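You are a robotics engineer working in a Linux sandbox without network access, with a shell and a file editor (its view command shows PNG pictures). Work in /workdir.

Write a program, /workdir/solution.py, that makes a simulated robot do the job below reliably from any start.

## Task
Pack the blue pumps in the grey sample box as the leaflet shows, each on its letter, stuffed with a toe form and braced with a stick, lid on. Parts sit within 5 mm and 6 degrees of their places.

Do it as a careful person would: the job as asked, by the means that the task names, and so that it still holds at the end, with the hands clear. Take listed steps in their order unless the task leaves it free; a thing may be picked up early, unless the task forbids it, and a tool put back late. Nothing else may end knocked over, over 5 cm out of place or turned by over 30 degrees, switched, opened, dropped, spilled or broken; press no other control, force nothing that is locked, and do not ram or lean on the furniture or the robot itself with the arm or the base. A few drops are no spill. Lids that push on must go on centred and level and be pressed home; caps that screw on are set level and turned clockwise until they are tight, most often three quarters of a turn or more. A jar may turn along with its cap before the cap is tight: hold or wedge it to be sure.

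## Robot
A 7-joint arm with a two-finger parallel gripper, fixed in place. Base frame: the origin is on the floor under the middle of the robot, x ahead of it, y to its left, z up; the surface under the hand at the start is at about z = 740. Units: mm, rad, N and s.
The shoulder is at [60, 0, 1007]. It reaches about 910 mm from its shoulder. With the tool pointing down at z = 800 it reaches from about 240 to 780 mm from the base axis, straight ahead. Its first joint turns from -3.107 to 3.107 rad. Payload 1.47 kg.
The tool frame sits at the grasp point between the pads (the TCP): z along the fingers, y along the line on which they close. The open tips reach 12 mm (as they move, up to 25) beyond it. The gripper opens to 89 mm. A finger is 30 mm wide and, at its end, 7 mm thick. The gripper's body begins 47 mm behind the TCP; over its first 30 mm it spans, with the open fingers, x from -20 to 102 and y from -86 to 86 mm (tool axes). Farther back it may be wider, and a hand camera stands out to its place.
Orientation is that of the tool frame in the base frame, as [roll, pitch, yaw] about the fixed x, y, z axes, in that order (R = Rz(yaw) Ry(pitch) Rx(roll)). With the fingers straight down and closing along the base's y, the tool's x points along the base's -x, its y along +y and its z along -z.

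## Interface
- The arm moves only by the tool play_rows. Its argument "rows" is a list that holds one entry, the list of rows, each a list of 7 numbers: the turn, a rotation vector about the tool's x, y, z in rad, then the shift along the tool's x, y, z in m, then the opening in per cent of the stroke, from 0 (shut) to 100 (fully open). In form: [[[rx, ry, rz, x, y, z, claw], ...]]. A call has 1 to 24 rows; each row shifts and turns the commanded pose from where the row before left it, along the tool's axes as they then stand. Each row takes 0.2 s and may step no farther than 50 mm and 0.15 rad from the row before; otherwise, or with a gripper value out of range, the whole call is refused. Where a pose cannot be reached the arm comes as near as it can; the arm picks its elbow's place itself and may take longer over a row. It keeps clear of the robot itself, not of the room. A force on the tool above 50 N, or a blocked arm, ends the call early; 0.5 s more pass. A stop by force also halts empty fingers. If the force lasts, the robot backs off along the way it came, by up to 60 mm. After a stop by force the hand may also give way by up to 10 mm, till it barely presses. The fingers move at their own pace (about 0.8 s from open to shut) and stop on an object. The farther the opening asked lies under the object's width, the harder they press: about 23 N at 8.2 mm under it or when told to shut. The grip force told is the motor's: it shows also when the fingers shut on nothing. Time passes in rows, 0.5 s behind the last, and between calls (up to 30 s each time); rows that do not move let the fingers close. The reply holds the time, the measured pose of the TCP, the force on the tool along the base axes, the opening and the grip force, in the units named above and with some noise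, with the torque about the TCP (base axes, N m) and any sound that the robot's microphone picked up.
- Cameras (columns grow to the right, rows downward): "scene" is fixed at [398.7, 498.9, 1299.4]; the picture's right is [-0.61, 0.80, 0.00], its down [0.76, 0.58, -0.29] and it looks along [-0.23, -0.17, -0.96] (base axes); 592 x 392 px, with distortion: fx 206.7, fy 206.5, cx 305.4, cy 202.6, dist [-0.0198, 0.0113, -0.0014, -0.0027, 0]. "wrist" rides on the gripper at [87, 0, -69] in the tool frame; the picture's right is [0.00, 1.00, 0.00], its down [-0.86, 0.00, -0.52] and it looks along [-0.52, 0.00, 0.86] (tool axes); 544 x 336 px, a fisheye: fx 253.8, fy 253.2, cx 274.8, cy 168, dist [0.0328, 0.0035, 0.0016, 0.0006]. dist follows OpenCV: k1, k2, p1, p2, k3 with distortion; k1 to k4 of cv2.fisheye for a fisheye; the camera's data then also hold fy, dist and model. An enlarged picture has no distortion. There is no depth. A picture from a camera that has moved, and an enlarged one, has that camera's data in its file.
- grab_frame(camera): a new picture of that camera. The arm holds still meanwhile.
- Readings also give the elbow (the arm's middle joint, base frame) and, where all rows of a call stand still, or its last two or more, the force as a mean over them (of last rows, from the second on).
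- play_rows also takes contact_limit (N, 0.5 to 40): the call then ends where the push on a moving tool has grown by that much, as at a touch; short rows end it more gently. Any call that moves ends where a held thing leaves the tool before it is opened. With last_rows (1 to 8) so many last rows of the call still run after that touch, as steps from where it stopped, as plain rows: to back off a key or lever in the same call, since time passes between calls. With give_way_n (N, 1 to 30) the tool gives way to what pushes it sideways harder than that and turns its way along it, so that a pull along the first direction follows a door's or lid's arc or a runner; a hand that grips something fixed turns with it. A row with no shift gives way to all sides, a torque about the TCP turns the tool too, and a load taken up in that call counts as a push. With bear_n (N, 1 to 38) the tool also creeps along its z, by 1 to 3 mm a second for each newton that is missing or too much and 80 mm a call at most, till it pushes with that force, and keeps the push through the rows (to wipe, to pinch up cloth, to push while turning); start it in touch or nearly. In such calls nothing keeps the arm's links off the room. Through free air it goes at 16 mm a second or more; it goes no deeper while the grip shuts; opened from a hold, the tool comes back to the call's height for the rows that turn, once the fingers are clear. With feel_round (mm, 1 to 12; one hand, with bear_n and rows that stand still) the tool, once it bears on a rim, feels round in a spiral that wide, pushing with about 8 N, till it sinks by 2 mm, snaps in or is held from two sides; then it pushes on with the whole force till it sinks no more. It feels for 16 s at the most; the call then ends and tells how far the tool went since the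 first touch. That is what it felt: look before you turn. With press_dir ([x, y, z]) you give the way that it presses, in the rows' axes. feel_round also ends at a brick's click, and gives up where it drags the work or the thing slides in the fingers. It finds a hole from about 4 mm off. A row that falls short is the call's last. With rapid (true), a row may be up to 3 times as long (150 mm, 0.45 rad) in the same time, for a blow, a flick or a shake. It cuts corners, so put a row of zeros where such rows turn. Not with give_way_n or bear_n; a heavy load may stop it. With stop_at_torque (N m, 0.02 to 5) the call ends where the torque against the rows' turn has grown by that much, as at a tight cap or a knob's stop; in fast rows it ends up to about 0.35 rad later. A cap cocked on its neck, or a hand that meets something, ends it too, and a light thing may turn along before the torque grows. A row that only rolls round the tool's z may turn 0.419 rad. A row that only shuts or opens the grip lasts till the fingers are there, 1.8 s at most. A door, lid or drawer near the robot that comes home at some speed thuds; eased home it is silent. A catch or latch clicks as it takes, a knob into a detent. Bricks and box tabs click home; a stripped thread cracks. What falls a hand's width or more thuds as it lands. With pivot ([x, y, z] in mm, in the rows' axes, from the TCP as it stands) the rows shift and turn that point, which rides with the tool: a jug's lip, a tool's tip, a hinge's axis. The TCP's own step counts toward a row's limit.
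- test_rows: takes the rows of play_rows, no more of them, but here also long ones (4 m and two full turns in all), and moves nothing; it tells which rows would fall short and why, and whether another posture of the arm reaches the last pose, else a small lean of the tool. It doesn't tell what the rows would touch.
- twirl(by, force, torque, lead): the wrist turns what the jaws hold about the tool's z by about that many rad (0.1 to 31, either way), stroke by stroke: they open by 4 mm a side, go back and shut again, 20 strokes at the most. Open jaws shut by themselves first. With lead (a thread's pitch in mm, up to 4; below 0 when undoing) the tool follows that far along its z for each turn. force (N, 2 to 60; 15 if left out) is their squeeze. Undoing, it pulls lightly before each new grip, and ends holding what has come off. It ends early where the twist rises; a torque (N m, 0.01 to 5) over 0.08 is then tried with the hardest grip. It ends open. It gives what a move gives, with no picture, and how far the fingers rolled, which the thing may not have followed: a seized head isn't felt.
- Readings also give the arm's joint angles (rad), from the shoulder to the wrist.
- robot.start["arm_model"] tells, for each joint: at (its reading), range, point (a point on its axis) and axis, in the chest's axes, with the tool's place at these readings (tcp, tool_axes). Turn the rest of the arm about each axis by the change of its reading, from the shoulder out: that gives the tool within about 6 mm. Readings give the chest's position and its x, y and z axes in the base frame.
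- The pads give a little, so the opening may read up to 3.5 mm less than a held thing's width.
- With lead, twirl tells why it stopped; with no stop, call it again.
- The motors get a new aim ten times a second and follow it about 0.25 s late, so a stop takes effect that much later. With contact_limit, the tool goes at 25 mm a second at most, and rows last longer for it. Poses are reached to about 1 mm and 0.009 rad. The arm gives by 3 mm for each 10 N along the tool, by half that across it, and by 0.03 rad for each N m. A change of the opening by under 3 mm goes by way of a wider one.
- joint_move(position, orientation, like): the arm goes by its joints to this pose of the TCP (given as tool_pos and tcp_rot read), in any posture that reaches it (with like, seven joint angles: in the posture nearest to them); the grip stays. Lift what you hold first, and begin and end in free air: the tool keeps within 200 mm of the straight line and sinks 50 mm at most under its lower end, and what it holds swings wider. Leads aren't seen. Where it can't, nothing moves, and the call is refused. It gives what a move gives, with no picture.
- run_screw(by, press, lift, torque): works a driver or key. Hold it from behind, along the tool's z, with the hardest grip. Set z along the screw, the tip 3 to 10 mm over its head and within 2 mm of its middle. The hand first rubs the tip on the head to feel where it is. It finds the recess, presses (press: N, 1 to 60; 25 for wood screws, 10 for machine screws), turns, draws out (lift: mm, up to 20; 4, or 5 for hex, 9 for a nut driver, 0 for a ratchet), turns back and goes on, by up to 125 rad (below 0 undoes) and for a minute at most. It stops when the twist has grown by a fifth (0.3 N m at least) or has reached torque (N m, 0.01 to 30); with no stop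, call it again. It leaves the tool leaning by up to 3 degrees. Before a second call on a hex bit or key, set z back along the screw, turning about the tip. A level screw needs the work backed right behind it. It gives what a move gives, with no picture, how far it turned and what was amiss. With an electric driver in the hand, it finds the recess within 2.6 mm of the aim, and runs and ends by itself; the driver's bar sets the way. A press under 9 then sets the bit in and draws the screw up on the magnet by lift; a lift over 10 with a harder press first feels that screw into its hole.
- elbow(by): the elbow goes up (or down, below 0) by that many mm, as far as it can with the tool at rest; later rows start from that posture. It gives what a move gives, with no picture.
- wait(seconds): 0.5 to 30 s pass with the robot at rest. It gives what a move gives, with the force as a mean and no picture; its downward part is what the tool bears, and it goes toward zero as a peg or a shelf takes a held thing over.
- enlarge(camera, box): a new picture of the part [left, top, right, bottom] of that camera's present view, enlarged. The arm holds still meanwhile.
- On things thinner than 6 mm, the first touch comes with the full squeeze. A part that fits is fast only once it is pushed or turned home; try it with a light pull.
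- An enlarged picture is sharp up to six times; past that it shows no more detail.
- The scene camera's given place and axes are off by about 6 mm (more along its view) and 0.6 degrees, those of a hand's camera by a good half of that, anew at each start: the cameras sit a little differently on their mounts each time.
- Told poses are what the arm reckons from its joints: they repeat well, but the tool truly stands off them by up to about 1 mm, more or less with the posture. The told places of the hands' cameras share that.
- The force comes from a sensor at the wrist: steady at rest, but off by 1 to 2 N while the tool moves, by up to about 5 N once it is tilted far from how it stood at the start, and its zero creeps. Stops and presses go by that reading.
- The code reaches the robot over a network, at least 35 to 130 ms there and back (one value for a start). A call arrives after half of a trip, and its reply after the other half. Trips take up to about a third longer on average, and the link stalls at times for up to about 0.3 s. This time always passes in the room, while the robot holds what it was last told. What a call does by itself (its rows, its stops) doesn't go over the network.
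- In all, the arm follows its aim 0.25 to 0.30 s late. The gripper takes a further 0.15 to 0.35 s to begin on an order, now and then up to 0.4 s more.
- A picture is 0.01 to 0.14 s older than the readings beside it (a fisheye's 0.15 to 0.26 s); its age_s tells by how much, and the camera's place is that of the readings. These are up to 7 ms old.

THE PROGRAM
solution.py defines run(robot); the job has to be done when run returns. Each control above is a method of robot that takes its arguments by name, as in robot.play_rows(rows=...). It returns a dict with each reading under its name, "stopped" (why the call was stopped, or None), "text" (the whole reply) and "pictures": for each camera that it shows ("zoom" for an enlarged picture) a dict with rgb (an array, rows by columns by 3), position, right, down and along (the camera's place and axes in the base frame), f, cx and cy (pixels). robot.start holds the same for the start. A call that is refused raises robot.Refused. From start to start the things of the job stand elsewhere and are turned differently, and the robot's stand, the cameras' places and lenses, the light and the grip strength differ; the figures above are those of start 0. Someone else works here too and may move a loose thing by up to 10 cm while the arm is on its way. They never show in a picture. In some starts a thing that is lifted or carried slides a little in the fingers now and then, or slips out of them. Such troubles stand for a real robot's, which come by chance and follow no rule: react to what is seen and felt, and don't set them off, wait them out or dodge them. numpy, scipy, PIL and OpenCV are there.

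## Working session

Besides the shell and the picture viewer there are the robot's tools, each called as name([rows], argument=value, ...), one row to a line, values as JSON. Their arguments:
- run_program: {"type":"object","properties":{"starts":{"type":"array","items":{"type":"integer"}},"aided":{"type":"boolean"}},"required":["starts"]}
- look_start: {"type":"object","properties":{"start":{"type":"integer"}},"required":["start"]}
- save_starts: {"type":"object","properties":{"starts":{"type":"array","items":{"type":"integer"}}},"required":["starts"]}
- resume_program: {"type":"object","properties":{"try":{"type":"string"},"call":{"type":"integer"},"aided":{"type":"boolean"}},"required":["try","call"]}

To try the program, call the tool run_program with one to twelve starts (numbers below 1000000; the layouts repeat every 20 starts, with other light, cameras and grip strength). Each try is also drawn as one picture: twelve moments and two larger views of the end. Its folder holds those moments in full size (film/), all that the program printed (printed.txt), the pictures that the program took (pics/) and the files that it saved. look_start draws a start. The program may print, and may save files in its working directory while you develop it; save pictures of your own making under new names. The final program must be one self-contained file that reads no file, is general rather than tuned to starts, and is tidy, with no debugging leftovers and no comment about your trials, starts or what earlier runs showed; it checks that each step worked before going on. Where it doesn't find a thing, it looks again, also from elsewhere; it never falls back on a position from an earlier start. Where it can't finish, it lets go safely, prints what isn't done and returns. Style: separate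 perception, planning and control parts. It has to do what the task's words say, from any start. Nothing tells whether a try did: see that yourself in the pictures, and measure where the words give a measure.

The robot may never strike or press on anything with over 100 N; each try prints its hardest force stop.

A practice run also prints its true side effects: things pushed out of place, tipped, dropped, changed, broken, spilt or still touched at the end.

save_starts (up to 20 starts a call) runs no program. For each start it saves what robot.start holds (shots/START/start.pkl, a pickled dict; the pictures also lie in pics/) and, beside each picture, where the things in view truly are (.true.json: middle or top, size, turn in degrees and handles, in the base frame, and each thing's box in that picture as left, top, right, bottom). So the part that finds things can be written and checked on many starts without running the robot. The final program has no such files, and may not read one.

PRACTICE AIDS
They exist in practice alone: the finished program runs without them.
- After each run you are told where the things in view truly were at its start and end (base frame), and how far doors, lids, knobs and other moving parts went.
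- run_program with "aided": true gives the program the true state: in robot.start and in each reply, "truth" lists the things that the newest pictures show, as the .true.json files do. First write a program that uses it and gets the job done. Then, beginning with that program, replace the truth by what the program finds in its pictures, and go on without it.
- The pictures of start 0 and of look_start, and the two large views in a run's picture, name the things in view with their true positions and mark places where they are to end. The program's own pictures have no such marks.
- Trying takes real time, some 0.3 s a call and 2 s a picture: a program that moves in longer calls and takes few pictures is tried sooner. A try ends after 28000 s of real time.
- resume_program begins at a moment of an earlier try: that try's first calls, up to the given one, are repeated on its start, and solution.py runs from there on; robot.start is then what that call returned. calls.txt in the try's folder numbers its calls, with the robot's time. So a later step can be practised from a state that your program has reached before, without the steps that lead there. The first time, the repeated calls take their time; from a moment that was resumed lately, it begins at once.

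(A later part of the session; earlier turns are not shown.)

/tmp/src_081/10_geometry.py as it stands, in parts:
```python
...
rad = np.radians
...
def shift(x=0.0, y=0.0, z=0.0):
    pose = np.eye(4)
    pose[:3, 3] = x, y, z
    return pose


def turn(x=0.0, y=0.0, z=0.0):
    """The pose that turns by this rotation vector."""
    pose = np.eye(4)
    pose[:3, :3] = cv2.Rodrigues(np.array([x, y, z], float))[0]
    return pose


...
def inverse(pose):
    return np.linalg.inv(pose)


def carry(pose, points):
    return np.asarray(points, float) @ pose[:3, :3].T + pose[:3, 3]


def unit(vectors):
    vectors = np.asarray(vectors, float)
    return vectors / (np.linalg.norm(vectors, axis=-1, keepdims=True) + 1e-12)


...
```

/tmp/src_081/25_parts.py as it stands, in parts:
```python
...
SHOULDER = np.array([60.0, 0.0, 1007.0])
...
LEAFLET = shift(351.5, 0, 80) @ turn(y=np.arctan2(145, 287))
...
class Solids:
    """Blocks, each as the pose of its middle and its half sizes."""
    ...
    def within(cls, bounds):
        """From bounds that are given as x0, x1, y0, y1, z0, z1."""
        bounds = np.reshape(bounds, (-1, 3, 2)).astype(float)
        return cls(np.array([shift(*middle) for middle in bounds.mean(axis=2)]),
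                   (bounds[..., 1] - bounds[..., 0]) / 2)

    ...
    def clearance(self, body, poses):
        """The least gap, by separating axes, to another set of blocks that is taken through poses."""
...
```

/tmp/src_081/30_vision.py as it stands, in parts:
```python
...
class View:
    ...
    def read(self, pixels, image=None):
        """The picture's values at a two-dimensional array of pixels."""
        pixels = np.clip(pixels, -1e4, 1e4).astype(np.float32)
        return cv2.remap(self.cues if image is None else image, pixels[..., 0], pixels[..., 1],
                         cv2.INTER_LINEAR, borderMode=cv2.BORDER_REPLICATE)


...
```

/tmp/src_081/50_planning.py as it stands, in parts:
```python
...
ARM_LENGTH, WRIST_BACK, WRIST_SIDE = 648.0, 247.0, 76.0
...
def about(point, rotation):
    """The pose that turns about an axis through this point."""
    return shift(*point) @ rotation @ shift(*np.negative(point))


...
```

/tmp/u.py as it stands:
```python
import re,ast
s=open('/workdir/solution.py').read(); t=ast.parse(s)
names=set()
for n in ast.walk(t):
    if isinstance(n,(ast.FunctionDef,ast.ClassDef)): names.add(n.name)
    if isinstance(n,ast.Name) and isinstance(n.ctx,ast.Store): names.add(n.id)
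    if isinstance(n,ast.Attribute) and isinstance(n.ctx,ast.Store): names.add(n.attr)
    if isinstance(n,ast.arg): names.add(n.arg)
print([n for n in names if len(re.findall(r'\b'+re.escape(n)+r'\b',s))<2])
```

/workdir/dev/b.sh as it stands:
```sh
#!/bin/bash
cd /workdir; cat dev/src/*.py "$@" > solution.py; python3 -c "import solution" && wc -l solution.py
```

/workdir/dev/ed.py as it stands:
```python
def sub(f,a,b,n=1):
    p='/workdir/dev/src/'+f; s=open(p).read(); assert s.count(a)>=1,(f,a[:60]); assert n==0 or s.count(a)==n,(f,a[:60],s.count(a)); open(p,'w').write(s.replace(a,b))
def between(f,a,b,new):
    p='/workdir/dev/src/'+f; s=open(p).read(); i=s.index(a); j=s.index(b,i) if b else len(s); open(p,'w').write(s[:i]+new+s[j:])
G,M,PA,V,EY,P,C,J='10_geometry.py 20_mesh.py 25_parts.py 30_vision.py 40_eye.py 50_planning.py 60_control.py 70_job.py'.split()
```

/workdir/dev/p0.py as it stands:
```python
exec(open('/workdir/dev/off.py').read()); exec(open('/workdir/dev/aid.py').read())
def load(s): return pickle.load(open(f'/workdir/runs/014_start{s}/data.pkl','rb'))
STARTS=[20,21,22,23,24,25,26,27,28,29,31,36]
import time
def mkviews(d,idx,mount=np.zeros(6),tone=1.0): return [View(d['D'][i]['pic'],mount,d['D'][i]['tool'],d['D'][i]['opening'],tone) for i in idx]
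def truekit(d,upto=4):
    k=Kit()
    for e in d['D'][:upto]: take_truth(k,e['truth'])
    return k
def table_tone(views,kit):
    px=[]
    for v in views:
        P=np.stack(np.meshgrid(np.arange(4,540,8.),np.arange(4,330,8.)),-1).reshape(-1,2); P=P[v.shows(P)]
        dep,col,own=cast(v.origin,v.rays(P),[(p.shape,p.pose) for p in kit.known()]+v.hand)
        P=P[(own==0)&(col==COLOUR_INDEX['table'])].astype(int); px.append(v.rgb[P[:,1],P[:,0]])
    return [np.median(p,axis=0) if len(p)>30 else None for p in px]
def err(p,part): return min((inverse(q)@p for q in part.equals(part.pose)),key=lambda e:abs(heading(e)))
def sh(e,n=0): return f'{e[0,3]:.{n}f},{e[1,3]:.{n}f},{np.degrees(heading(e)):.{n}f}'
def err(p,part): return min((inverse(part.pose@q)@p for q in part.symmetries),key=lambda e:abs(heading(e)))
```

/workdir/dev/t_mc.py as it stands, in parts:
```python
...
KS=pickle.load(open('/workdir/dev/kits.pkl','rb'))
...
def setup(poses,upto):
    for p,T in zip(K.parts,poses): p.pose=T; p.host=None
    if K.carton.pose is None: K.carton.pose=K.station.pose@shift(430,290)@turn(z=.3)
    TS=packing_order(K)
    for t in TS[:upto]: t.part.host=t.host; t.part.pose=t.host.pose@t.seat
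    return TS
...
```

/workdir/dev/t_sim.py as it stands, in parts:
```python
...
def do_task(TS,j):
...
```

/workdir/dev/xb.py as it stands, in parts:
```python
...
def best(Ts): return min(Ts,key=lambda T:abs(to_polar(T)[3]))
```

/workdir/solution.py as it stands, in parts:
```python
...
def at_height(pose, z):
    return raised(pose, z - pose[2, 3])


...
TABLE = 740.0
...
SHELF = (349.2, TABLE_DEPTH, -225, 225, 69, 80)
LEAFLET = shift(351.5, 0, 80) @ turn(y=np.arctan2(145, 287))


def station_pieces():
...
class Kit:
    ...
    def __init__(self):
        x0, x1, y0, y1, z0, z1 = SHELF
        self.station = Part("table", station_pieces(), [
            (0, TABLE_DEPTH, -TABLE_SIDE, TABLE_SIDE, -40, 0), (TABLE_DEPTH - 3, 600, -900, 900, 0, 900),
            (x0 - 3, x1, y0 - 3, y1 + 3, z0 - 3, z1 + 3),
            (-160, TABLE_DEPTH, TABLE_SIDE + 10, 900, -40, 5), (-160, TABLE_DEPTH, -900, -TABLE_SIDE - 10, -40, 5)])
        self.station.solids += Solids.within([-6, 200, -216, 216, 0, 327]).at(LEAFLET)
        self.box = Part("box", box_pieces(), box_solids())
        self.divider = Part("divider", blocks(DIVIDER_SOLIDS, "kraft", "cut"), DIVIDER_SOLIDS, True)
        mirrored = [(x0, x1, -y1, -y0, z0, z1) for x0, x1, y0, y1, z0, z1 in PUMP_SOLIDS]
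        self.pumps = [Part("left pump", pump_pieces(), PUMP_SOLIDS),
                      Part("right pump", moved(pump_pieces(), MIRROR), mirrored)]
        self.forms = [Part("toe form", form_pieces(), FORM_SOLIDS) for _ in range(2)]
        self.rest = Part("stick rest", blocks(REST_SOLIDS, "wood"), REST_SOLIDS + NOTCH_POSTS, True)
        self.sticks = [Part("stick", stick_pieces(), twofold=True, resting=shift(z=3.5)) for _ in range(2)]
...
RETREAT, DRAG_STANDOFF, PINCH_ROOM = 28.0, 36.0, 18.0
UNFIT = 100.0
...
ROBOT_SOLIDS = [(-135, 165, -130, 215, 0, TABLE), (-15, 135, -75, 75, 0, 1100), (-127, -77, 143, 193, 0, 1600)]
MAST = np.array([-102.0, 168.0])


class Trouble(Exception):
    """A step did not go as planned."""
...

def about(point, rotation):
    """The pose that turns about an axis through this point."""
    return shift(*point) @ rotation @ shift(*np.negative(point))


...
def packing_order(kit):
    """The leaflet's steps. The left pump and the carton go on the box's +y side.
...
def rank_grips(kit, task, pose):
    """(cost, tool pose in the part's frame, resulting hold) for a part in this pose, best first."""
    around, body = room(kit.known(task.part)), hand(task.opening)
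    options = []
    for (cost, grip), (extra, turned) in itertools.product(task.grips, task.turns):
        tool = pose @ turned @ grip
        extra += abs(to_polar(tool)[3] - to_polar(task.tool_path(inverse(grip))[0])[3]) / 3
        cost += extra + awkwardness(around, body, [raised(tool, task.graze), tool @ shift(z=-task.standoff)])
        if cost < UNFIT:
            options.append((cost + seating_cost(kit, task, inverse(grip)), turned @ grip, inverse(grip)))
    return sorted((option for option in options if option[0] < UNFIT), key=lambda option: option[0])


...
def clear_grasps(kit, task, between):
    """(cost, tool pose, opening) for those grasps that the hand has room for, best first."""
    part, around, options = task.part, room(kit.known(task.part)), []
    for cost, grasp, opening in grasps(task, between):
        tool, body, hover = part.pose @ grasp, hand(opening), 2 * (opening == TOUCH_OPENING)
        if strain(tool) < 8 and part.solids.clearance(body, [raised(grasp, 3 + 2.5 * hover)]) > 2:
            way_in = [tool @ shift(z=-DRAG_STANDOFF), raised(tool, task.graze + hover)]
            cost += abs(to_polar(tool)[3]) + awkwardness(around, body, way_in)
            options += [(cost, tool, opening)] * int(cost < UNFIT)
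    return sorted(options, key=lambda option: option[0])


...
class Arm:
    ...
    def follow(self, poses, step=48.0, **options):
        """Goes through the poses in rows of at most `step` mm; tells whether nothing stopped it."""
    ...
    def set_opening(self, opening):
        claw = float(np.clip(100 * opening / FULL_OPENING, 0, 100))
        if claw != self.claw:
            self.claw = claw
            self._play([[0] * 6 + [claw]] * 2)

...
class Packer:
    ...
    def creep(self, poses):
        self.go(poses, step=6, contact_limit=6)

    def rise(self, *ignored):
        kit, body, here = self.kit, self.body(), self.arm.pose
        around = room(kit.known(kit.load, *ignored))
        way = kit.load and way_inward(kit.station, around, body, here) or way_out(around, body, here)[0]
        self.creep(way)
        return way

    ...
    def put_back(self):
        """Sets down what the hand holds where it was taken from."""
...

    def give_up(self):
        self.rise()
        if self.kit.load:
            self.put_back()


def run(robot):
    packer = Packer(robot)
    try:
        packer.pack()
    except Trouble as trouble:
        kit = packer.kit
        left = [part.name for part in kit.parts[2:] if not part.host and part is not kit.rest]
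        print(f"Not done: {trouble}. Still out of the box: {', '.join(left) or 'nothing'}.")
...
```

run_program(starts=[271,291], aided=true)

```text
start 271: the program ran to its end; ended at 735 s after 339 calls; force stops 0; side effects: none; picture: runs/082_start271/film.png
truly, at the start (base frame, mm): sample box middle [414.0, 93.0, 787.0], turned -97.0 degrees; sample box lid middle [402.0, 425.0, 756.0], turned -8.0 degrees; box divider middle [250.0, 100.0, 775.0], turned -88.0 degrees; left blue pump middle [368.0, -214.0, 781.0], turned -180.0 degrees; pulp toe form middle [530.0, -140.0, 755.0], turned 175.0 degrees; shoe stick middle [612.0, -207.0, 759.0], turned -174.0 degrees; right blue pump middle [263.0, -227.0, 781.0], turned 179.0 degrees; pulp toe form middle [452.0, -176.0, 755.0], turned -165.0 degrees; shoe stick middle [654.0, -202.0, 759.0], turned -174.0 degrees; drying sachet middle [531.0, -266.0, 748.0], turned -125.0 degrees; leaflet middle [622.0, 100.0, 963.0], turned -90.0 degrees
truly, at the end (base frame, mm): sample box middle [415.0, 95.0, 787.0], turned -97.0 degrees; sample box lid middle [415.0, 95.0, 820.0], turned -97.0 degrees; leaflet middle [625.0, 96.0, 963.0], turned -91.0 degrees; stick rest middle [632.0, -205.0, 750.0], turned -84.0 degrees
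truly, parts that move: pink shoebox right inner wall turns from 90 (shut) to 0 (open) degrees: 0 at the start, 0 to 0 on the way, 0 at the end

start 291: the program ran to its end; ended at 757 s after 340 calls; force stops 0; side effects: none; picture: runs/082_start291/film.png
truly, at the start (base frame, mm): sample box middle [414.0, 93.0, 787.0], turned -97.0 degrees; sample box lid middle [402.0, 425.0, 756.0], turned -8.0 degrees; box divider middle [250.0, 100.0, 775.0], turned -88.0 degrees; left blue pump middle [368.0, -214.0, 781.0], turned -180.0 degrees; pulp toe form middle [530.0, -140.0, 755.0], turned 175.0 degrees; shoe stick middle [612.0, -207.0, 759.0], turned -174.0 degrees; right blue pump middle [263.0, -227.0, 781.0], turned 179.0 degrees; pulp toe form middle [452.0, -176.0, 755.0], turned -165.0 degrees; shoe stick middle [654.0, -202.0, 759.0], turned -174.0 degrees; drying sachet middle [531.0, -266.0, 748.0], turned -125.0 degrees; leaflet middle [622.0, 100.0, 963.0], turned -90.0 degrees
truly, at the end (base frame, mm): sample box middle [414.0, 93.0, 787.0], turned -97.0 degrees; sample box lid middle [413.0, 94.0, 820.0], turned -97.0 degrees; leaflet middle [622.0, 100.0, 963.0], turned -90.0 degrees; stick rest middle [632.0, -205.0, 750.0], turned -84.0 degrees
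truly, parts that move: pink shoebox right inner wall turns from 90 (shut) to 0 (open) degrees: 0 at the start, 0 to 0 on the way, 0 at the end
```

```bash
cd /workdir; grep -B6 -A3 KNOCK runs/082_*/log.txt | cut -c1-190 | sed 's/runs.082_//' | head -60
```

```text
start271/log.txt-[489|223]   #54 locat carton OK m0.78 n83 c0.84 (-0.5,-1.6,0.0,-0.0|t0/0) 
start271/log.txt-[493|225]   #55 still carton OK m0.80 n98 c0.87 (-0.5,-1.6,0.0,-0.0|t0/0) fit(-0.7,-1.3,0.0,0.2|t0/0)
start271/log.txt-[502|228]   MOVED heel tip carton [-29.  49.   0.] tilt 0
start271/log.txt-[514|234]   #56 locat carton OK m0.77 n49 c0.72 (-0.2,-1.3,0.0,-0.8|t0/0) 
start271/log.txt-[521|238]   #57 locat carton OK m0.84 n89 c0.82 (0.1,-1.1,0.0,-0.3|t0/0) 
start271/log.txt-[527|240]   #58 still carton OK m0.86 n109 c0.87 (0.1,-1.1,0.0,-0.3|t0/0) fit(0.2,-1.0,0.0,0.2|t0/0)
start271/log.txt:[529|241]   KNOCK leaflet [ 3. -4.  1.] tool [424. 326.  36.] q [  27.   66.   23.   50.  -23.   68. -149.]
start271/log.txt-[531|242]   shut 50.9 28.3
start271/log.txt-[538|244] DELIVER carton
start271/log.txt-[538|245]   #59 refit carton OK m0.84 n99 c0.83 (0.8,-1.2,-0.1,0.1|t2/0) dh [-0.6  0.8  0.5] [-0.5 -1.3 -0.1]
```

```bash
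cd /workdir; cat dev/src/60_control.py; python3 - <<'E'
import pickle,numpy as np
np.set_printoptions(precision=1,suppress=True)
m=pickle.load(open('shots/19/start.pkl','rb'))['arm_model']; print(m)
E
```

```text
# ======================================================================================
# Control
# ======================================================================================


class Arm:
    """Moves the tool through poses and keeps the latest readings."""

    def __init__(self, robot):
        self.robot = robot
        self.claw, self.fell_short = 100.0, False
        self._note(robot.start)

    def _note(self, reply):
        self.pose = shift(*reply["tool_pos"])
        self.pose[:3, :3] = Rotation.from_euler("xyz", reply["tcp_rot"]).as_matrix()
        self.force = np.array(reply["ft_force"], float)
        self.opening = float(np.clip(reply["gripper_width"], 0, FULL_OPENING))
        self.joints = np.array(reply["joint angles"], float)
        self.stopped = reply["stopped"]
        self.reply = reply

    def _rows(self, poses, step):
        rows, here = [], self.pose
        for pose in poses:
            distance, angle = gap(here, pose)
            count = int(np.ceil(max(distance / step, angle / min(0.145, step / 100)) - 0.02))
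            for there in [blend(here, pose, (k + 1) / count) for k in range(count)]:
                between = inverse(here) @ there
                rows.append([*rotation_vector(between), *between[:3, 3] / 1000, self.claw])
                here = there
        return rows

    def _move(self, control, **arguments):
        try:
            self._note(control(**arguments))
        except self.robot.Refused as refusal:
            raise Trouble(f"a move was refused ({refusal})") from None

    def _play(self, rows, **options):
        self._move(self.robot.play_rows, rows=[np.array(rows, float).tolist()], **options)

    def follow(self, poses, step=48.0, **options):
        """Goes through the poses in rows of at most `step` mm; tells whether nothing stopped it."""
        rows = self._rows(poses, step)
        for part in np.array_split(rows + [[0] * 6 + [self.claw]], len(rows) // 24 + 1) if rows else ():
            self._play(part, **options)
            if self.stopped:
                return False
        distance, angle = gap(self.pose, poses[-1])
        if distance > 7 or angle > 0.06:
            self.fell_short = True
            raise Trouble("the arm falls short")
        return True

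    def wipe(self, goal, force):
        """Builds up a downward push on what the tool touches, keeps it on the way to the goal, and draws back."""
        rows = [[0] * 6 + [self.claw]] * 6 + self._rows([goal], max(6, gap(self.pose, goal)[0] / 17))
        self._play(rows, bear_n=force, press_dir=(-self.pose[2, :3]).tolist())
        self._play(self._rows([self.pose @ shift(z=-35)], 7))

    def set_opening(self, opening):
        claw = float(np.clip(100 * opening / FULL_OPENING, 0, 100))
        if claw != self.claw:
            self.claw = claw
            self._play([[0] * 6 + [claw]] * 2)

    def picture(self):
        return self.robot.grab_frame(camera="wrist")["pictures"]["wrist"]

    def raise_elbow(self):
        """Brings the elbow back up if it has drifted to one side."""
        if abs(self.joints[2]) > 0.6:
            self._move(self.robot.elbow, by=300)

    def wound_up(self):
        """Whether the first and the third joint have turned far against each other."""
        return abs(self.joints[2]) > rad(80)

    def tangled(self):
        """Whether the wrist has flipped over, or the arm has fallen short in its present posture."""
        return self.fell_short or self.joints[5] < 0 and abs(self.joints[4]) > rad(90)

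    def pose_at(self, joints):
        """Where the tool is, roughly, at these joint angles."""
        model = self.robot.start["arm_model"]
        pose, tool = shift(z=SHOULDER[2]), shift(*model["tcp"])
        tool[:3, :3] = Rotation.from_matrix(np.transpose(model["tool_axes"])).as_matrix()
        for angle, at, point, axis in zip(joints, model["at"], model["point"], model["axis"]):
            pose = pose @ about(point, turn(*unit(axis) * (angle - at)))
        return pose @ tool

    def swing(self, goal, posture):
        """Goes to a pose by the joints, into the posture nearest to this one."""
        angles = Rotation.from_matrix(goal[:3, :3]).as_euler("xyz")
        self._move(self.robot.joint_move, position=goal[:3, 3].tolist(), orientation=angles.tolist(),
                   like=posture.tolist())
        self.fell_short = False


{'at': [-1.69576, -1.04318, 0.84806, 2.12965, 0.72606, 1.78966, 2.15426], 'range': [[-3.05433, 3.05433], [-2.02458, 2.05949], [-3.05433, 3.05433], [-0.05236, 3.15905], [-3.05433, 3.05433], [-1.65806, 3.10669], [-3.05433, 3.05433]], 'point': [[60.0, 0.0, 0.0], [60.0, 0.0, 0.0], [91.5, 251.2, 147.5], [128.4, 228.9, 177.5], [348.9, -10.9, 308.6], [348.9, -10.9, 308.6], [390.8, -74.4, 211.6]], 'axis': [[0.0, 0.0, 1.0], [0.9922, -0.1246, 0.0], [0.1077, 0.8573, 0.5034], [0.7034, 0.2922, -0.648], [0.5386, -0.814, 0.2176], [0.834, 0.5518, -0.0001], [0.0002, -0.0005, -1.0]], 'slides': [False, False, False, False, False, False, False], 'tcp': [390.9, -74.4, 61.9], 'tool_axes': [[-1.0, -0.0011, -0.0002], [-0.0011, 1.0, -0.0005], [0.0002, -0.0005, -1.0]]}
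```

```bash
cd /workdir; cat > /tmp/k.py <<'E'
exec(open('/workdir/dev/p0.py').read())
np.set_printoptions(precision=0,suppress=True)
m=pickle.load(open('shots/19/start.pkl','rb'))['arm_model']
def pts(q):
    pose=shift(z=1007); P=[]
    for a,at,p,ax in zip(q,m['at'],m['point'],m['axis']):
        P.append((carry(pose,p),pose[:3,:3]@ax)); pose=pose@about(p,turn(*unit(ax)*(a-at)))
    return P,carry(pose,m['tcp'])
P,t=pts(rad(np.array([27,66,23,50,-23,68,-149.])))
S=inverse(shift(198.2,100,740))
for p,ax in P: print(carry(S,p),(ax*100))
print(carry(S,t))
edge=np.array([carry(LEAFLET,(0,210,z)) for z in np.linspace(0,321,60)]); print(edge[[0,-1]])
pp=[carry(S,p) for p,_ in P]+[carry(S,t)]
for a,b in zip(pp,pp[1:]):
    L=np.linspace(a,b,30); d=np.linalg.norm(L[:,None]-edge,axis=2); i,j=np.unravel_index(d.argmin(),d.shape); print(round(d.min()),L[i],edge[j])
E
python3 /tmp/k.py
```

```text
[-138. -100.  267.] [  0.   0. 100.]
[-138. -100.  267.] [-45.  89.   0.]
[100.  21. 386.] [81. 41. 41.]
[108.  49. 342.] [-56.  75.  36.]
[369. 275. 277.] [ 64.  66. -38.]
[369. 275. 277.] [-72.  69.  -0.]
[422. 328. 179.] [  -0.   -1. -100.]
[421. 327.  30.]
[[352. 210.  80.]
 [496. 210. 367.]]
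609 [-138. -100.  267.] [352. 210.  80.]
408 [100.  21. 386.] [423. 210. 221.]
372 [108.  49. 342.] [408. 210. 192.]
98 [369. 275. 277.] [435. 210. 245.]
98 [369. 275. 277.] [435. 210. 245.]
93 [384. 290. 250.] [428. 210. 231.]
120 [422. 328. 179.] [405. 210. 187.]
```

```bash
cd /workdir; cat > /tmp/k2.py <<'E'
exec(open('/workdir/dev/p0.py').read())
np.set_printoptions(precision=0,suppress=True)
L=Solids.within([-2,2,-210,210,0,321]).at(LEAFLET)
def wrist(tool):
    back=carry(inverse(tool),SHOULDER); return tool@shift(z=-WRIST_BACK)@turn(z=np.arctan2(back[1],back[0]))
WS=[Solids.within([(30,122,a,b,-45,45)]) for a,b in((-95,0),(0,95),(-45,45))]
R=[]
for f in sorted(glob.glob('runs/0[5-8]*/data.pkl')):
    try: D=pickle.load(open(f,'rb'))
    except Exception: continue
    if len(D)<40: continue
    st=D[-1]['poses'][0]; lf=[np.array(t['centre']) for e in D for t in e['truth'] or [] if t['name']=='leaflet' and abs(t['centre'][2]-963)<40]
    mv=np.linalg.norm(lf[-1]-lf[0]); best=[(40,)]*3
    for e in D:
        T=e['tool']
        if T[2,3]>860 or e['load'] is not None: continue
        T=T@shift(z=32)
        for i,W in enumerate(WS):
            c=L.at(st).clearance(W,[wrist(T)])
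            if c<best[i][0]: best[i]=(round(c),carry(inverse(st),T[:3,3]).round().astype(int).tolist())
    R.append((min(b[0] for b in best),f[5:-9],round(mv,1),best))
R.sort(key=lambda r:r[0])
for r in R[:22]+[r for r in R[22:] if r[2]>0]: print(*r[1:])
print(len(R))
E
time python3 /tmp/k2.py
```

```text
066_start211 4.5 [(-1, [423, 326, 36]), (19, [415, -327, 39]), (40,)]
073_start231 5.0 [(1, [423, 327, 36]), (18, [415, -326, 39]), (40,)]
082_start271 5.0 [(1, [425, 327, 37]), (20, [415, -328, 39]), (40,)]
051_start131 0.0 [(10, [417, 336, 36]), (19, [414, -327, 39]), (40,)]
082_start291 0.0 [(10, [418, 336, 36]), (19, [415, -327, 39]), (40,)]
054_start171 1.0 [(11, [417, 334, 35]), (18, [414, -327, 39]), (40,)]
075_start251 0.0 [(11, [418, 336, 36]), (18, [415, -327, 39]), (40,)]
052_start151 0.0 [(12, [418, 336, 37]), (18, [412, -326, 39]), (40,)]
078_start256 0.0 [(40,), (13, [327, -364, 52]), (40,)]
051_start145 0.0 [(40,), (21, [397, -316, 39]), (40,)]
077_start256 0.0 [(40,), (21, [393, -309, 39]), (40,)]
054_start175 0.0 [(33, [397, 295, 38]), (22, [397, -309, 39]), (40,)]
062_start195 0.0 [(34, [397, 295, 37]), (22, [397, -309, 39]), (40,)]
073_start235 0.0 [(33, [397, 295, 37]), (22, [398, -309, 40]), (40,)]
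050_start115 0.0 [(33, [397, 295, 37]), (23, [396, -309, 40]), (40,)]
050_start122 0.0 [(38, [413, 325, 37]), (23, [408, -328, 38]), (40,)]
050_start135 0.0 [(33, [398, 295, 37]), (23, [397, -310, 40]), (40,)]
052_start155 0.0 [(33, [398, 295, 37]), (23, [397, -310, 39]), (40,)]
053_start162 0.0 [(40,), (23, [408, -328, 39]), (40,)]
066_start205 0.0 [(40,), (23, [396, -316, 39]), (40,)]
075_start255 0.0 [(32, [398, 295, 37]), (23, [397, -310, 39]), (40,)]
055_start182 0.0 [(40,), (24, [408, -329, 38]), (40,)]
147
real	0m16.481s
user	0m2.310s
sys	0m2.824s
```

```bash
cd /workdir; cat dev/t_sim.py | cut -c1-240; echo ------; cat dev/t_mc.py | cut -c1-240; echo -----; cat dev/p0.py | cut -c1-200
```

```text
def do_room(task):
    m=''
    for left in reversed(range(5)):
        if pl:=plan_pick(K,task): return m,pl
        if not left: raise Trouble(task.part.name+' does not slide')
        if pl:=plan_drag(K,task):
            way,tool,op,sl=pl; route(K.station,hand(op),overhead(K.box.pose[:3,3],420),way[0],0); task.part.pose=sl@task.part.pose
            m+='D'+'T'*int(op==TOUCH_OPENING and task.part is not K.lid)
        else:
            pl=plan_box_move(K,task)
            if not pl: raise Trouble(task.part.name+" cannot be gripped")
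            mv=pl[1]; b=K.box.pose; K.move(K.box,mv@b); m+='B'
            if VERB: print('   box',(K.station.pose[:3,:3].T@(K.box.pose-b)[:3,3]).round(),round(np.degrees(heading(mv))))
VERB=1
def do_stage(closing): return do_room(closing)[0]
def do_task(TS,j):
    task=TS[j]; p=task.part; m=''
    if j==7: m+=do_stage(TS[-1]).lower()
    r,(g,h,way)=do_room(task); m+=r
    route(K.station,hand(task.opening),overhead(K.box.pose[:3,3],420) if p is not K.lid else way[0],way[0],0)
    body=hand(task.width)+p.solids.at(h); w,mg=way_out(room(K.known(p)),body,raised(p.pose@g,16))
    route(K.station,body,w[2],raised(aloft(body,task.tool_path(h)[0]),p.sag-SAG),p.sag)
    p.host=task.host; K.move(p,task.host.pose@task.seat); return m
------
"Monte-Carlo of 'someone moves a thing' on the planner: t_mc.py what count seed"
src=open('/workdir/dev/t_plan.py').read(); exec(src[:src.index('for s,k in kits()')])
import copy,collections
if not os.path.exists('/workdir/dev/kits.pkl'):
    pickle.dump([(s,[p.pose for p in k.parts]) for s,k in kits() if all(p.pose is not None for p in k.parts if p is not k.rest and p is not k.carton)],open('/workdir/dev/kits.pkl','wb'))
KS=pickle.load(open('/workdir/dev/kits.pkl','rb'))
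K=Kit()
def setup(poses,upto):
    for p,T in zip(K.parts,poses): p.pose=T; p.host=None
    if K.carton.pose is None: K.carton.pose=K.station.pose@shift(430,290)@turn(z=.3)
    TS=packing_order(K)
    for t in TS[:upto]: t.part.host=t.host; t.part.pose=t.host.pose@t.seat
    return TS
def valid(p):
    x,y,_=carry(inverse(K.station.pose)@p.pose,p.shape.corners).T
    if x.min()<0 or np.abs(y).max()>TABLE_SIDE: return False
    return room(K.known(p,K.station)).clearance(p.solids,[p.pose])>MARGIN and room([K.station]).clearance(p.solids,[raised(p.pose,7)])>MARGIN
MARGIN=5
def disturb(p,rng):
    old=p.pose
    for _ in range(60):
        a,d=rng.uniform(0,2*np.pi),rng.uniform(40,100); r=rng.uniform(-1,1)*min(.26,15/p.shape.radius)
        K.move(p,shift(d*np.cos(a),d*np.sin(a))@old@turn(z=r))
        if p in K.sticks: p.pose=at_height(p.pose,TABLE+3.5)
        if valid(p): return True
    K.move(p,old); return False
def xy(p): T=inverse(K.station.pose)@p.pose; return f'({T[0,3]:.0f},{T[1,3]:.0f},{np.degrees(heading(T)):.0f})'
exec(open('/workdir/dev/t_sim.py').read())
if __name__=='__main__':
    what,count,seed=sys.argv[1],int(sys.argv[2]),int(sys.argv[3]); rng=np.random.default_rng(seed); res=collections.Counter(); fails=[]; t0=time.time(); worst=0
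    idx={'divider':[0],'pump':[1,2],'form':[3,4],'stick':[5,6],'carton':[7],'sachet':[8],'lid':[7,9]}
    for n in range(count):
        s,poses=KS[n%len(KS)]
        i=int(rng.choice(idx[what])) if what in idx else int(rng.integers(10))
        TS=setup(poses,i); p=K.box if what=='box' else K.lid if what=='lid' else TS[i].part
        if i>7: do_stage(TS[-1])
        if not disturb(p,rng): continue
        start=[q.pose for q in K.parts]; where=xy(p); t1=time.time()
        try: r=''.join(do_task(TS,j) for j in (range(i,10) if what in('box','lid') else [i])); res['ok '+''.join(sorted(set(r)))]+=1
        except Trouble as e: res['FAIL']+=1; fails.append((s,i,start)); print(' ',s,i,what,where,e)
        worst=max(worst,time.time()-t1)
    print(what,dict(res),f'{time.time()-t0:.0f}s worst {worst:.0f}s'); pickle.dump(fails,open(f'/tmp/fails_{what}.pkl','wb'))
-----
exec(open('/workdir/dev/off.py').read()); exec(open('/workdir/dev/aid.py').read())
def load(s): return pickle.load(open(f'/workdir/runs/014_start{s}/data.pkl','rb'))
STARTS=[20,21,22,23,24,25,26,27,28,29,31,36]
import time
def mkviews(d,idx,mount=np.zeros(6),tone=1.0): return [View(d['D'][i]['pic'],mount,d['D'][i]['tool'],d['D'][i]['opening'],tone) for i in idx]
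def truekit(d,upto=4):
    k=Kit()
    for e in d['D'][:upto]: take_truth(k,e['truth'])
    return k
def table_tone(views,kit):
    px=[]
    for v in views:
        P=np.stack(np.meshgrid(np.arange(4,540,8.),np.arange(4,330,8.)),-1).reshape(-1,2); P=P[v.shows(P)]
        dep,col,own=cast(v.origin,v.rays(P),[(p.shape,p.pose) for p in kit.known()]+v.hand)
        P=P[(own==0)&(col==COLOUR_INDEX['table'])].astype(int); px.append(v.rgb[P[:,1],P[:,0]])
    return [np.median(p,axis=0) if len(p)>30 else None for p in px]
def err(p,part): return min((inverse(q)@p for q in part.equals(part.pose)),key=lambda e:abs(heading(e)))
def sh(e,n=0): return f'{e[0,3]:.{n}f},{e[1,3]:.{n}f},{np.degrees(heading(e)):.{n}f}'
def err(p,part): return min((inverse(part.pose@q)@p for q in part.symmetries),key=lambda e:abs(heading(e)))
```

```bash
cd /workdir; cp solution.py /tmp/sol_old_log.py; python3 - <<'E'
exec(open('dev/ed.py').read())
sub(PA,'''LEAFLET = shift(351.5, 0, 80) @ turn(y=np.arctan2(145, 287))
''','''LEAFLET = shift(351.5, 0, 80) @ turn(y=np.arctan2(145, 287))
LEAFLET_SOLID = (-6, 200, -216, 216, 0, 327)
''')
sub(PA,'Solids.within([-6, 200, -216, 216, 0, 327]).at(LEAFLET)','Solids.within(LEAFLET_SOLID).at(LEAFLET)')
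sub(P,'''MAST = np.array([-102.0, 168.0])
''','''MAST = np.array([-102.0, 168.0])
# The wrist's housing, on the tool's axis with x toward the shoulder. It stands out to the right.
WRIST = Solids.within([30, 122, -103, 50, -45, 45])
''')
sub(P,'''def about(point, rotation):''','''def grazes_leaflet(station, tool):
    """Whether the arm's wrist comes too near the leaflet with the tool in this pose."""
    x, y, _ = carry(inverse(tool), SHOULDER)
    wrist = tool @ shift(z=-WRIST_BACK) @ turn(z=np.arctan2(y, x))
    return Solids.within(LEAFLET_SOLID).at(station.pose @ LEAFLET).clearance(WRIST, [wrist]) < 3


def about(point, rotation):''')
sub(P,'''        if cost < UNFIT:
            options.append((cost + seating_cost''','''        if cost < UNFIT and not grazes_leaflet(kit.station, tool):
            options.append((cost + seating_cost''')
sub(P,'''            options += [(cost, tool, opening)] * int(cost < UNFIT)
''','''            options += [(cost, tool, opening)] * int(cost < UNFIT and not grazes_leaflet(kit.station, tool))
''')
s=open('dev/t_mc.py').read().replace('TS=packing_order(K)','TS=list(dict.fromkeys(packing_order(K)))')
s=s.replace("if __name__=='__main__':","if os.environ.get('OLD'): grazes_leaflet=lambda *a: False\nif __name__=='__main__' and sys.argv[1]=='nom':\n    for s,poses in KS:\n        TS=setup(poses,0); o=[]\n        for j in range(10):\n            try: o.append(do_task(TS,j) or '.')\n            except Trouble as e: o.append(str(e))\n        print(s,*o)\nelif __name__=='__main__':")
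open('dev/t_mc.py','w').write(s)
E
dev/b.sh; head -5 dev/off.py | cut -c1-200; export OMP_NUM_THREADS=1 OPENBLAS_NUM_THREADS=1; (OLD=1 timeout 250 python3 dev/t_mc.py nom > /tmp/a.txt 2>&1 &  timeout 250 python3 dev/t_mc.py nom > /tmp/b.txt 2>&1; wait); paste /tmp/a.txt /tmp/b.txt
```

```text
2476 solution.py
"offline helpers on top of src"
import sys,glob,json,pickle,os
for f in sorted(glob.glob('/workdir/dev/src/*.py')): exec(compile(open(f).read(),f,'exec'))
def save(n,im): cv2.imwrite(f'/workdir/dev/v/{n}.png',np.ascontiguousarray(im[:,:,::-1]) if im.ndim==3 else im)
def pic(path):
```

```bash
cd /workdir; export OMP_NUM_THREADS=1 OPENBLAS_NUM_THREADS=1; (OLD=1 timeout 100 python3 -u dev/t_mc.py nom > /tmp/a.txt 2>&1 &  timeout 100 python3 -u dev/t_mc.py nom > /tmp/b.txt 2>&1; wait); paste /tmp/a.txt /tmp/b.txt; uptime
```

```text
20 . . . . . . . dD . .	20 . . . . . . . dD . .
21 . . . . . . . dD . .	21 . . . . . . . dD . .
22 . . . D . . . dD . .	22 . . . D . . . dD . .
23 . . . . . . . dD . .	23 . . . . . . . dD . .
   box [0. 0. 0.] 15	   box [0. 0. 0.] 15
24 . . . . . . . bdD . .	24 . . . . . . . bdD . .
   box [-15.  -0.   0.] 10	
 16:15:53 up 21:25,  0 users,  load average: 2.00, 1.43, 0.86
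```

```bash
cd /workdir; cat > /tmp/f1.py <<'E'
exec(open('/workdir/dev/p0.py').read())
import collections
for f in sorted(glob.glob('runs/0[4-8]*/data.pkl')):
    if 'left the tool' not in open(f[:-8]+'log.txt').read() and 'DROPPED' not in open(f[:-8]+'log.txt').read(): continue
    try: D=pickle.load(open(f,'rb'))
    except Exception: continue
    seen=collections.OrderedDict()
    for i,e in enumerate(D):
        for t in e['truth'] or []:
            if t['name']=='pulp toe form' and t.get('tilt',0)>30 and e['load'] is None: seen.setdefault((t['tilt'],t['centre'][2],tuple(t.get('foot_top_z',()))),[]).append((i,e['n']))
    if seen: print(f[5:-9],{k:(v[0],len(v)) for k,v in seen.items()})
E
python3 /tmp/f1.py; cat dev/aid.py | cut -c1-200
```

```text
075_start250 {(31, 816.0, (782.0, 850.0)): ((60, 252), 23)}
075_start254 {(152, 749.0, (721.0, 777.0)): ((31, 130), 40)}
075_start259 {(128, 752.0, (715.0, 790.0)): ((60, 240), 47)}
# ---- aided helpers (dev only)
np.set_printoptions(suppress=True,linewidth=200,precision=1)
def truth_pose(t):
    n=t['name']; c=np.array(t['centre'],float); y=rad(t['yaw']); h=t['size'][2]
    if n in('sample box','sample box lid','box divider','stick rest'): return shift(c[0],c[1],c[2]-h/2)@turn(z=y)
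    T=shift(c[0],c[1],c[2]-h/2)@turn(z=y+np.pi/2)
    if n=='left blue pump': return T@shift(0,5,0)
    if n=='right blue pump': return T@shift(0,-5,0)
    if n=='shoe stick': return shift(*c)@turn(z=y+np.pi/2)
    if n=='leaflet': return at_height(T,740)@shift(298.5-722.3,0,0)
    return T
def take_truth(kit,things,only_new=False):
    m={'sample box':[kit.box],'sample box lid':[kit.lid],'box divider':[kit.divider],'left blue pump':kit.pumps[:1],'right blue pump':kit.pumps[1:],'pulp toe form':kit.forms,'shoe stick':kit.sticks,'s
    for t in things:
        if t['name'] not in m or t['name']=='leaflet' and t['size'][0]!=420: continue
        T=truth_pose(t); ps=m[t['name']]
        d=[gap(p.pose,T)[0] if p.pose is not None else 25 for p in ps]; p=ps[int(np.argmin(d))]
        if only_new and p.pose is not None: continue
        if t['name']=='leaflet' and p.pose is not None: continue
        p.pose=T; p.truth=t
def show(T): return f"{T[:3,3]} h{np.degrees(heading(T)):.1f} t{np.degrees(tilt(T)):.1f}"
```

```bash
cd /workdir; sed -n 1,20p dev/src/10_geometry.py; cat dev/src/20_mesh.py | head -30; grep -n -E '^\s*#|"""' dev/src/30_vision.py | cut -c1-150; grep -n -i -E "trial|start [0-9]|run [0-9]|debug|todo|truth|open\(|pickle|earlier" solution.py; awk 'length>120' solution.py; python3 /tmp/u.py; python3 -m pyflakes solution.py 2>/dev/null; grep -n "^# =" -A1 solution.py | grep -v "====" | grep -v '^--' | grep "# "
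```

```text
"""Packs a pair of pumps into the sample box in the leaflet's order.

Divider, pumps, toe forms, sticks, carton and sachet, lid.  Every part is found by fitting a
coloured model of it to the edges in wrist-camera pictures: before it is gripped, while it
is held, and after it was put down.  Units are mm, rad and N; poses are 4 x 4 matrices.
"""
import contextlib
import functools
import itertools

import cv2
import numpy as np
from scipy.spatial.transform import Rotation

# ======================================================================================
# Geometry
# ======================================================================================

rad = np.radians
UP = np.array([0.0, 0.0, 1.0])
# ======================================================================================
# Models of the parts and of the hand
# ======================================================================================

COLOURS = {
    "table": (202, 187, 151), "charcoal": (76, 75, 67), "slate": (121, 123, 115), "rim": (121, 123, 115),
    "lining": (157, 154, 138), "floor": (192, 188, 168), "print": (178, 184, 191),
    "kraft": (117, 93, 58), "cut": (205, 160, 100), "blue": (50, 68, 120),
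    "black": (62, 60, 56), "white": (245, 243, 226), "pulp": (255, 244, 213), "shade": (140, 135, 117),
    "cane": (218, 198, 139), "wood": (176, 143, 95), "red": (190, 60, 50),
    "band": (120, 180, 222), "hand": (49, 47, 41), "ground": (90, 91, 81),
    "steel": (138, 153, 158), "green": (131, 154, 121), "paper": (218, 209, 183),
}
COLOUR_INDEX = {name: index for index, name in enumerate(COLOURS)}
PALETTE = np.array(list(COLOURS.values()), np.float32)


def sheet(grid, colours, closed=False):
    """Triangles between the rows of a grid of points; one colour, or one for each strip."""
    grid = np.asarray(grid, float)
    if closed:
        grid = np.concatenate([grid, grid[:, :1]], axis=1)
    if isinstance(colours, str):
        colours = [colours] * (len(grid) - 1)
    pieces = []
    for low, high, colour in zip(grid, grid[1:], colours):
        pieces.append((np.stack([low[:-1], low[1:], high[1:]], axis=1), colour))
        pieces.append((np.stack([low[:-1], high[1:], high[:-1]], axis=1), colour))
    return pieces

1:# ======================================================================================
2:# Perception: cameras and model fitting
3:# ======================================================================================
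5:# Brightness and two colour differences; the colour differences count more, since shade
6:# changes them less.
14:    """Logarithms of the brightness and of two colour ratios; shade changes only the first."""
24:    """From 0 to 1, how well tints agree with colours of the palette."""
30:    """One picture with its camera."""
60:        """Pixels of points that are given in the camera's own axes."""
91:        """Evenly spaced pixels, in rows and columns."""
95:        """The picture's values at a two-dimensional array of pixels."""
102:    """Depth, colour and number of the first of the scene's (shape, pose) that each ray meets."""
129:    """Points on the edges of a shape that one view should show, and the steps found near them."""
164:        """Drops points next to something in front, and notes the colours to either side."""
176:        """For each point, how well the picture shows its step at each offset across the edge."""
198:        """Each point's offset in pixels to its best step within about this width, and its worth."""
210:        """How well the shape's visible faces have their colours, pixel by pixel."""
218:        """From 0 to 1, how well each point lies on an edge."""
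223:        """How far, in pixels across their edges, the points lie from where they were laid out."""
229:    """A shape at a supposed pose, which a fit may move about `pivot` by roughly `spread`.
233:    """
251:        """The share of the outline that lies on edges, less if little shows or its colours are wrong."""
259:        """Pixels that each point of an outline slides for a unit step."""
264:    """(guess's number, outline) for each guess in each view that shows some of it."""
279:    """The step, within about two units, that lays the outlines' points on their strongest edges."""
299:    """Moves the guesses onto the edges near them; with `mount`, also refits the camera's seat."""
339:    """Notes how much of each guess's outline is in view, and what share of that lies on edges."""
349:    """Searches round a guess for its shape, and settles it there."""
359:    """A stick's pose, shifted along it to where the edges of its sides begin and end."""
369:    """A stick's pose without its roll, and with those ends on the table that seem to be near it."""
377:    """A first estimate of how the camera sits on the hand, from where it sees the open fingers."""
391:    """Gains for red, green and blue that give what has a known colour in the scene that colour."""
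403:    """What several views show of a level stretch from above, at a series of heights."""
416:        """Where no known thing stands between the camera and the stretch."""
424:        """How much each cell of a level looks like a colour; steep views count most."""
439:        """The likeliest poses, best first, for a pattern of coloured points; those on the table count less."""
462:    """Points on and round some shapes with the colours that they show from anywhere well above."""
484:    """Coloured points to either side of the table's three free edges."""
['__add__', 'run']
16-# Geometry
92-# Models of the parts and of the hand
545-# Perception: cameras and model fitting
1036-# Perception: where the things are
1295-# Planning
1865-# Control
1965-# The job
```

```bash
cd /workdir; python3 - <<'E'
exec(open('dev/ed.py').read())
sub(J,'''    def give_up(self):
        self.rise()
        if self.kit.load:
            self.put_back()
''','''    def give_up(self):
        """Gets clear, and sets down what the hand holds: where it came from, or else right below."""
        arm = self.arm
        with contextlib.suppress(Trouble):
            self.rise()
            if self.kit.load:
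                self.put_back()
        if self.kit.load:
            high = arm.pose
            arm.follow([at_height(high, TABLE)], step=4, contact_limit=4)
            arm.set_opening(arm.opening + 20)
            self.creep([arm.pose @ shift(z=-RETREAT), high @ shift(z=-RETREAT)])
''')
E
dev/b.sh; awk 'length>120' solution.py; python3 /tmp/u.py; python3 -c "import solution"; md5sum solution.py; rm -rf /tmp/src_083 __pycache__; cp -r dev/src /tmp/src_083; cp solution.py /tmp/sol_083.py
```

```text
2484 solution.py
['__add__', 'run']
8aba7ba1bfecb43651ffaf6898566a1d  solution.py
```

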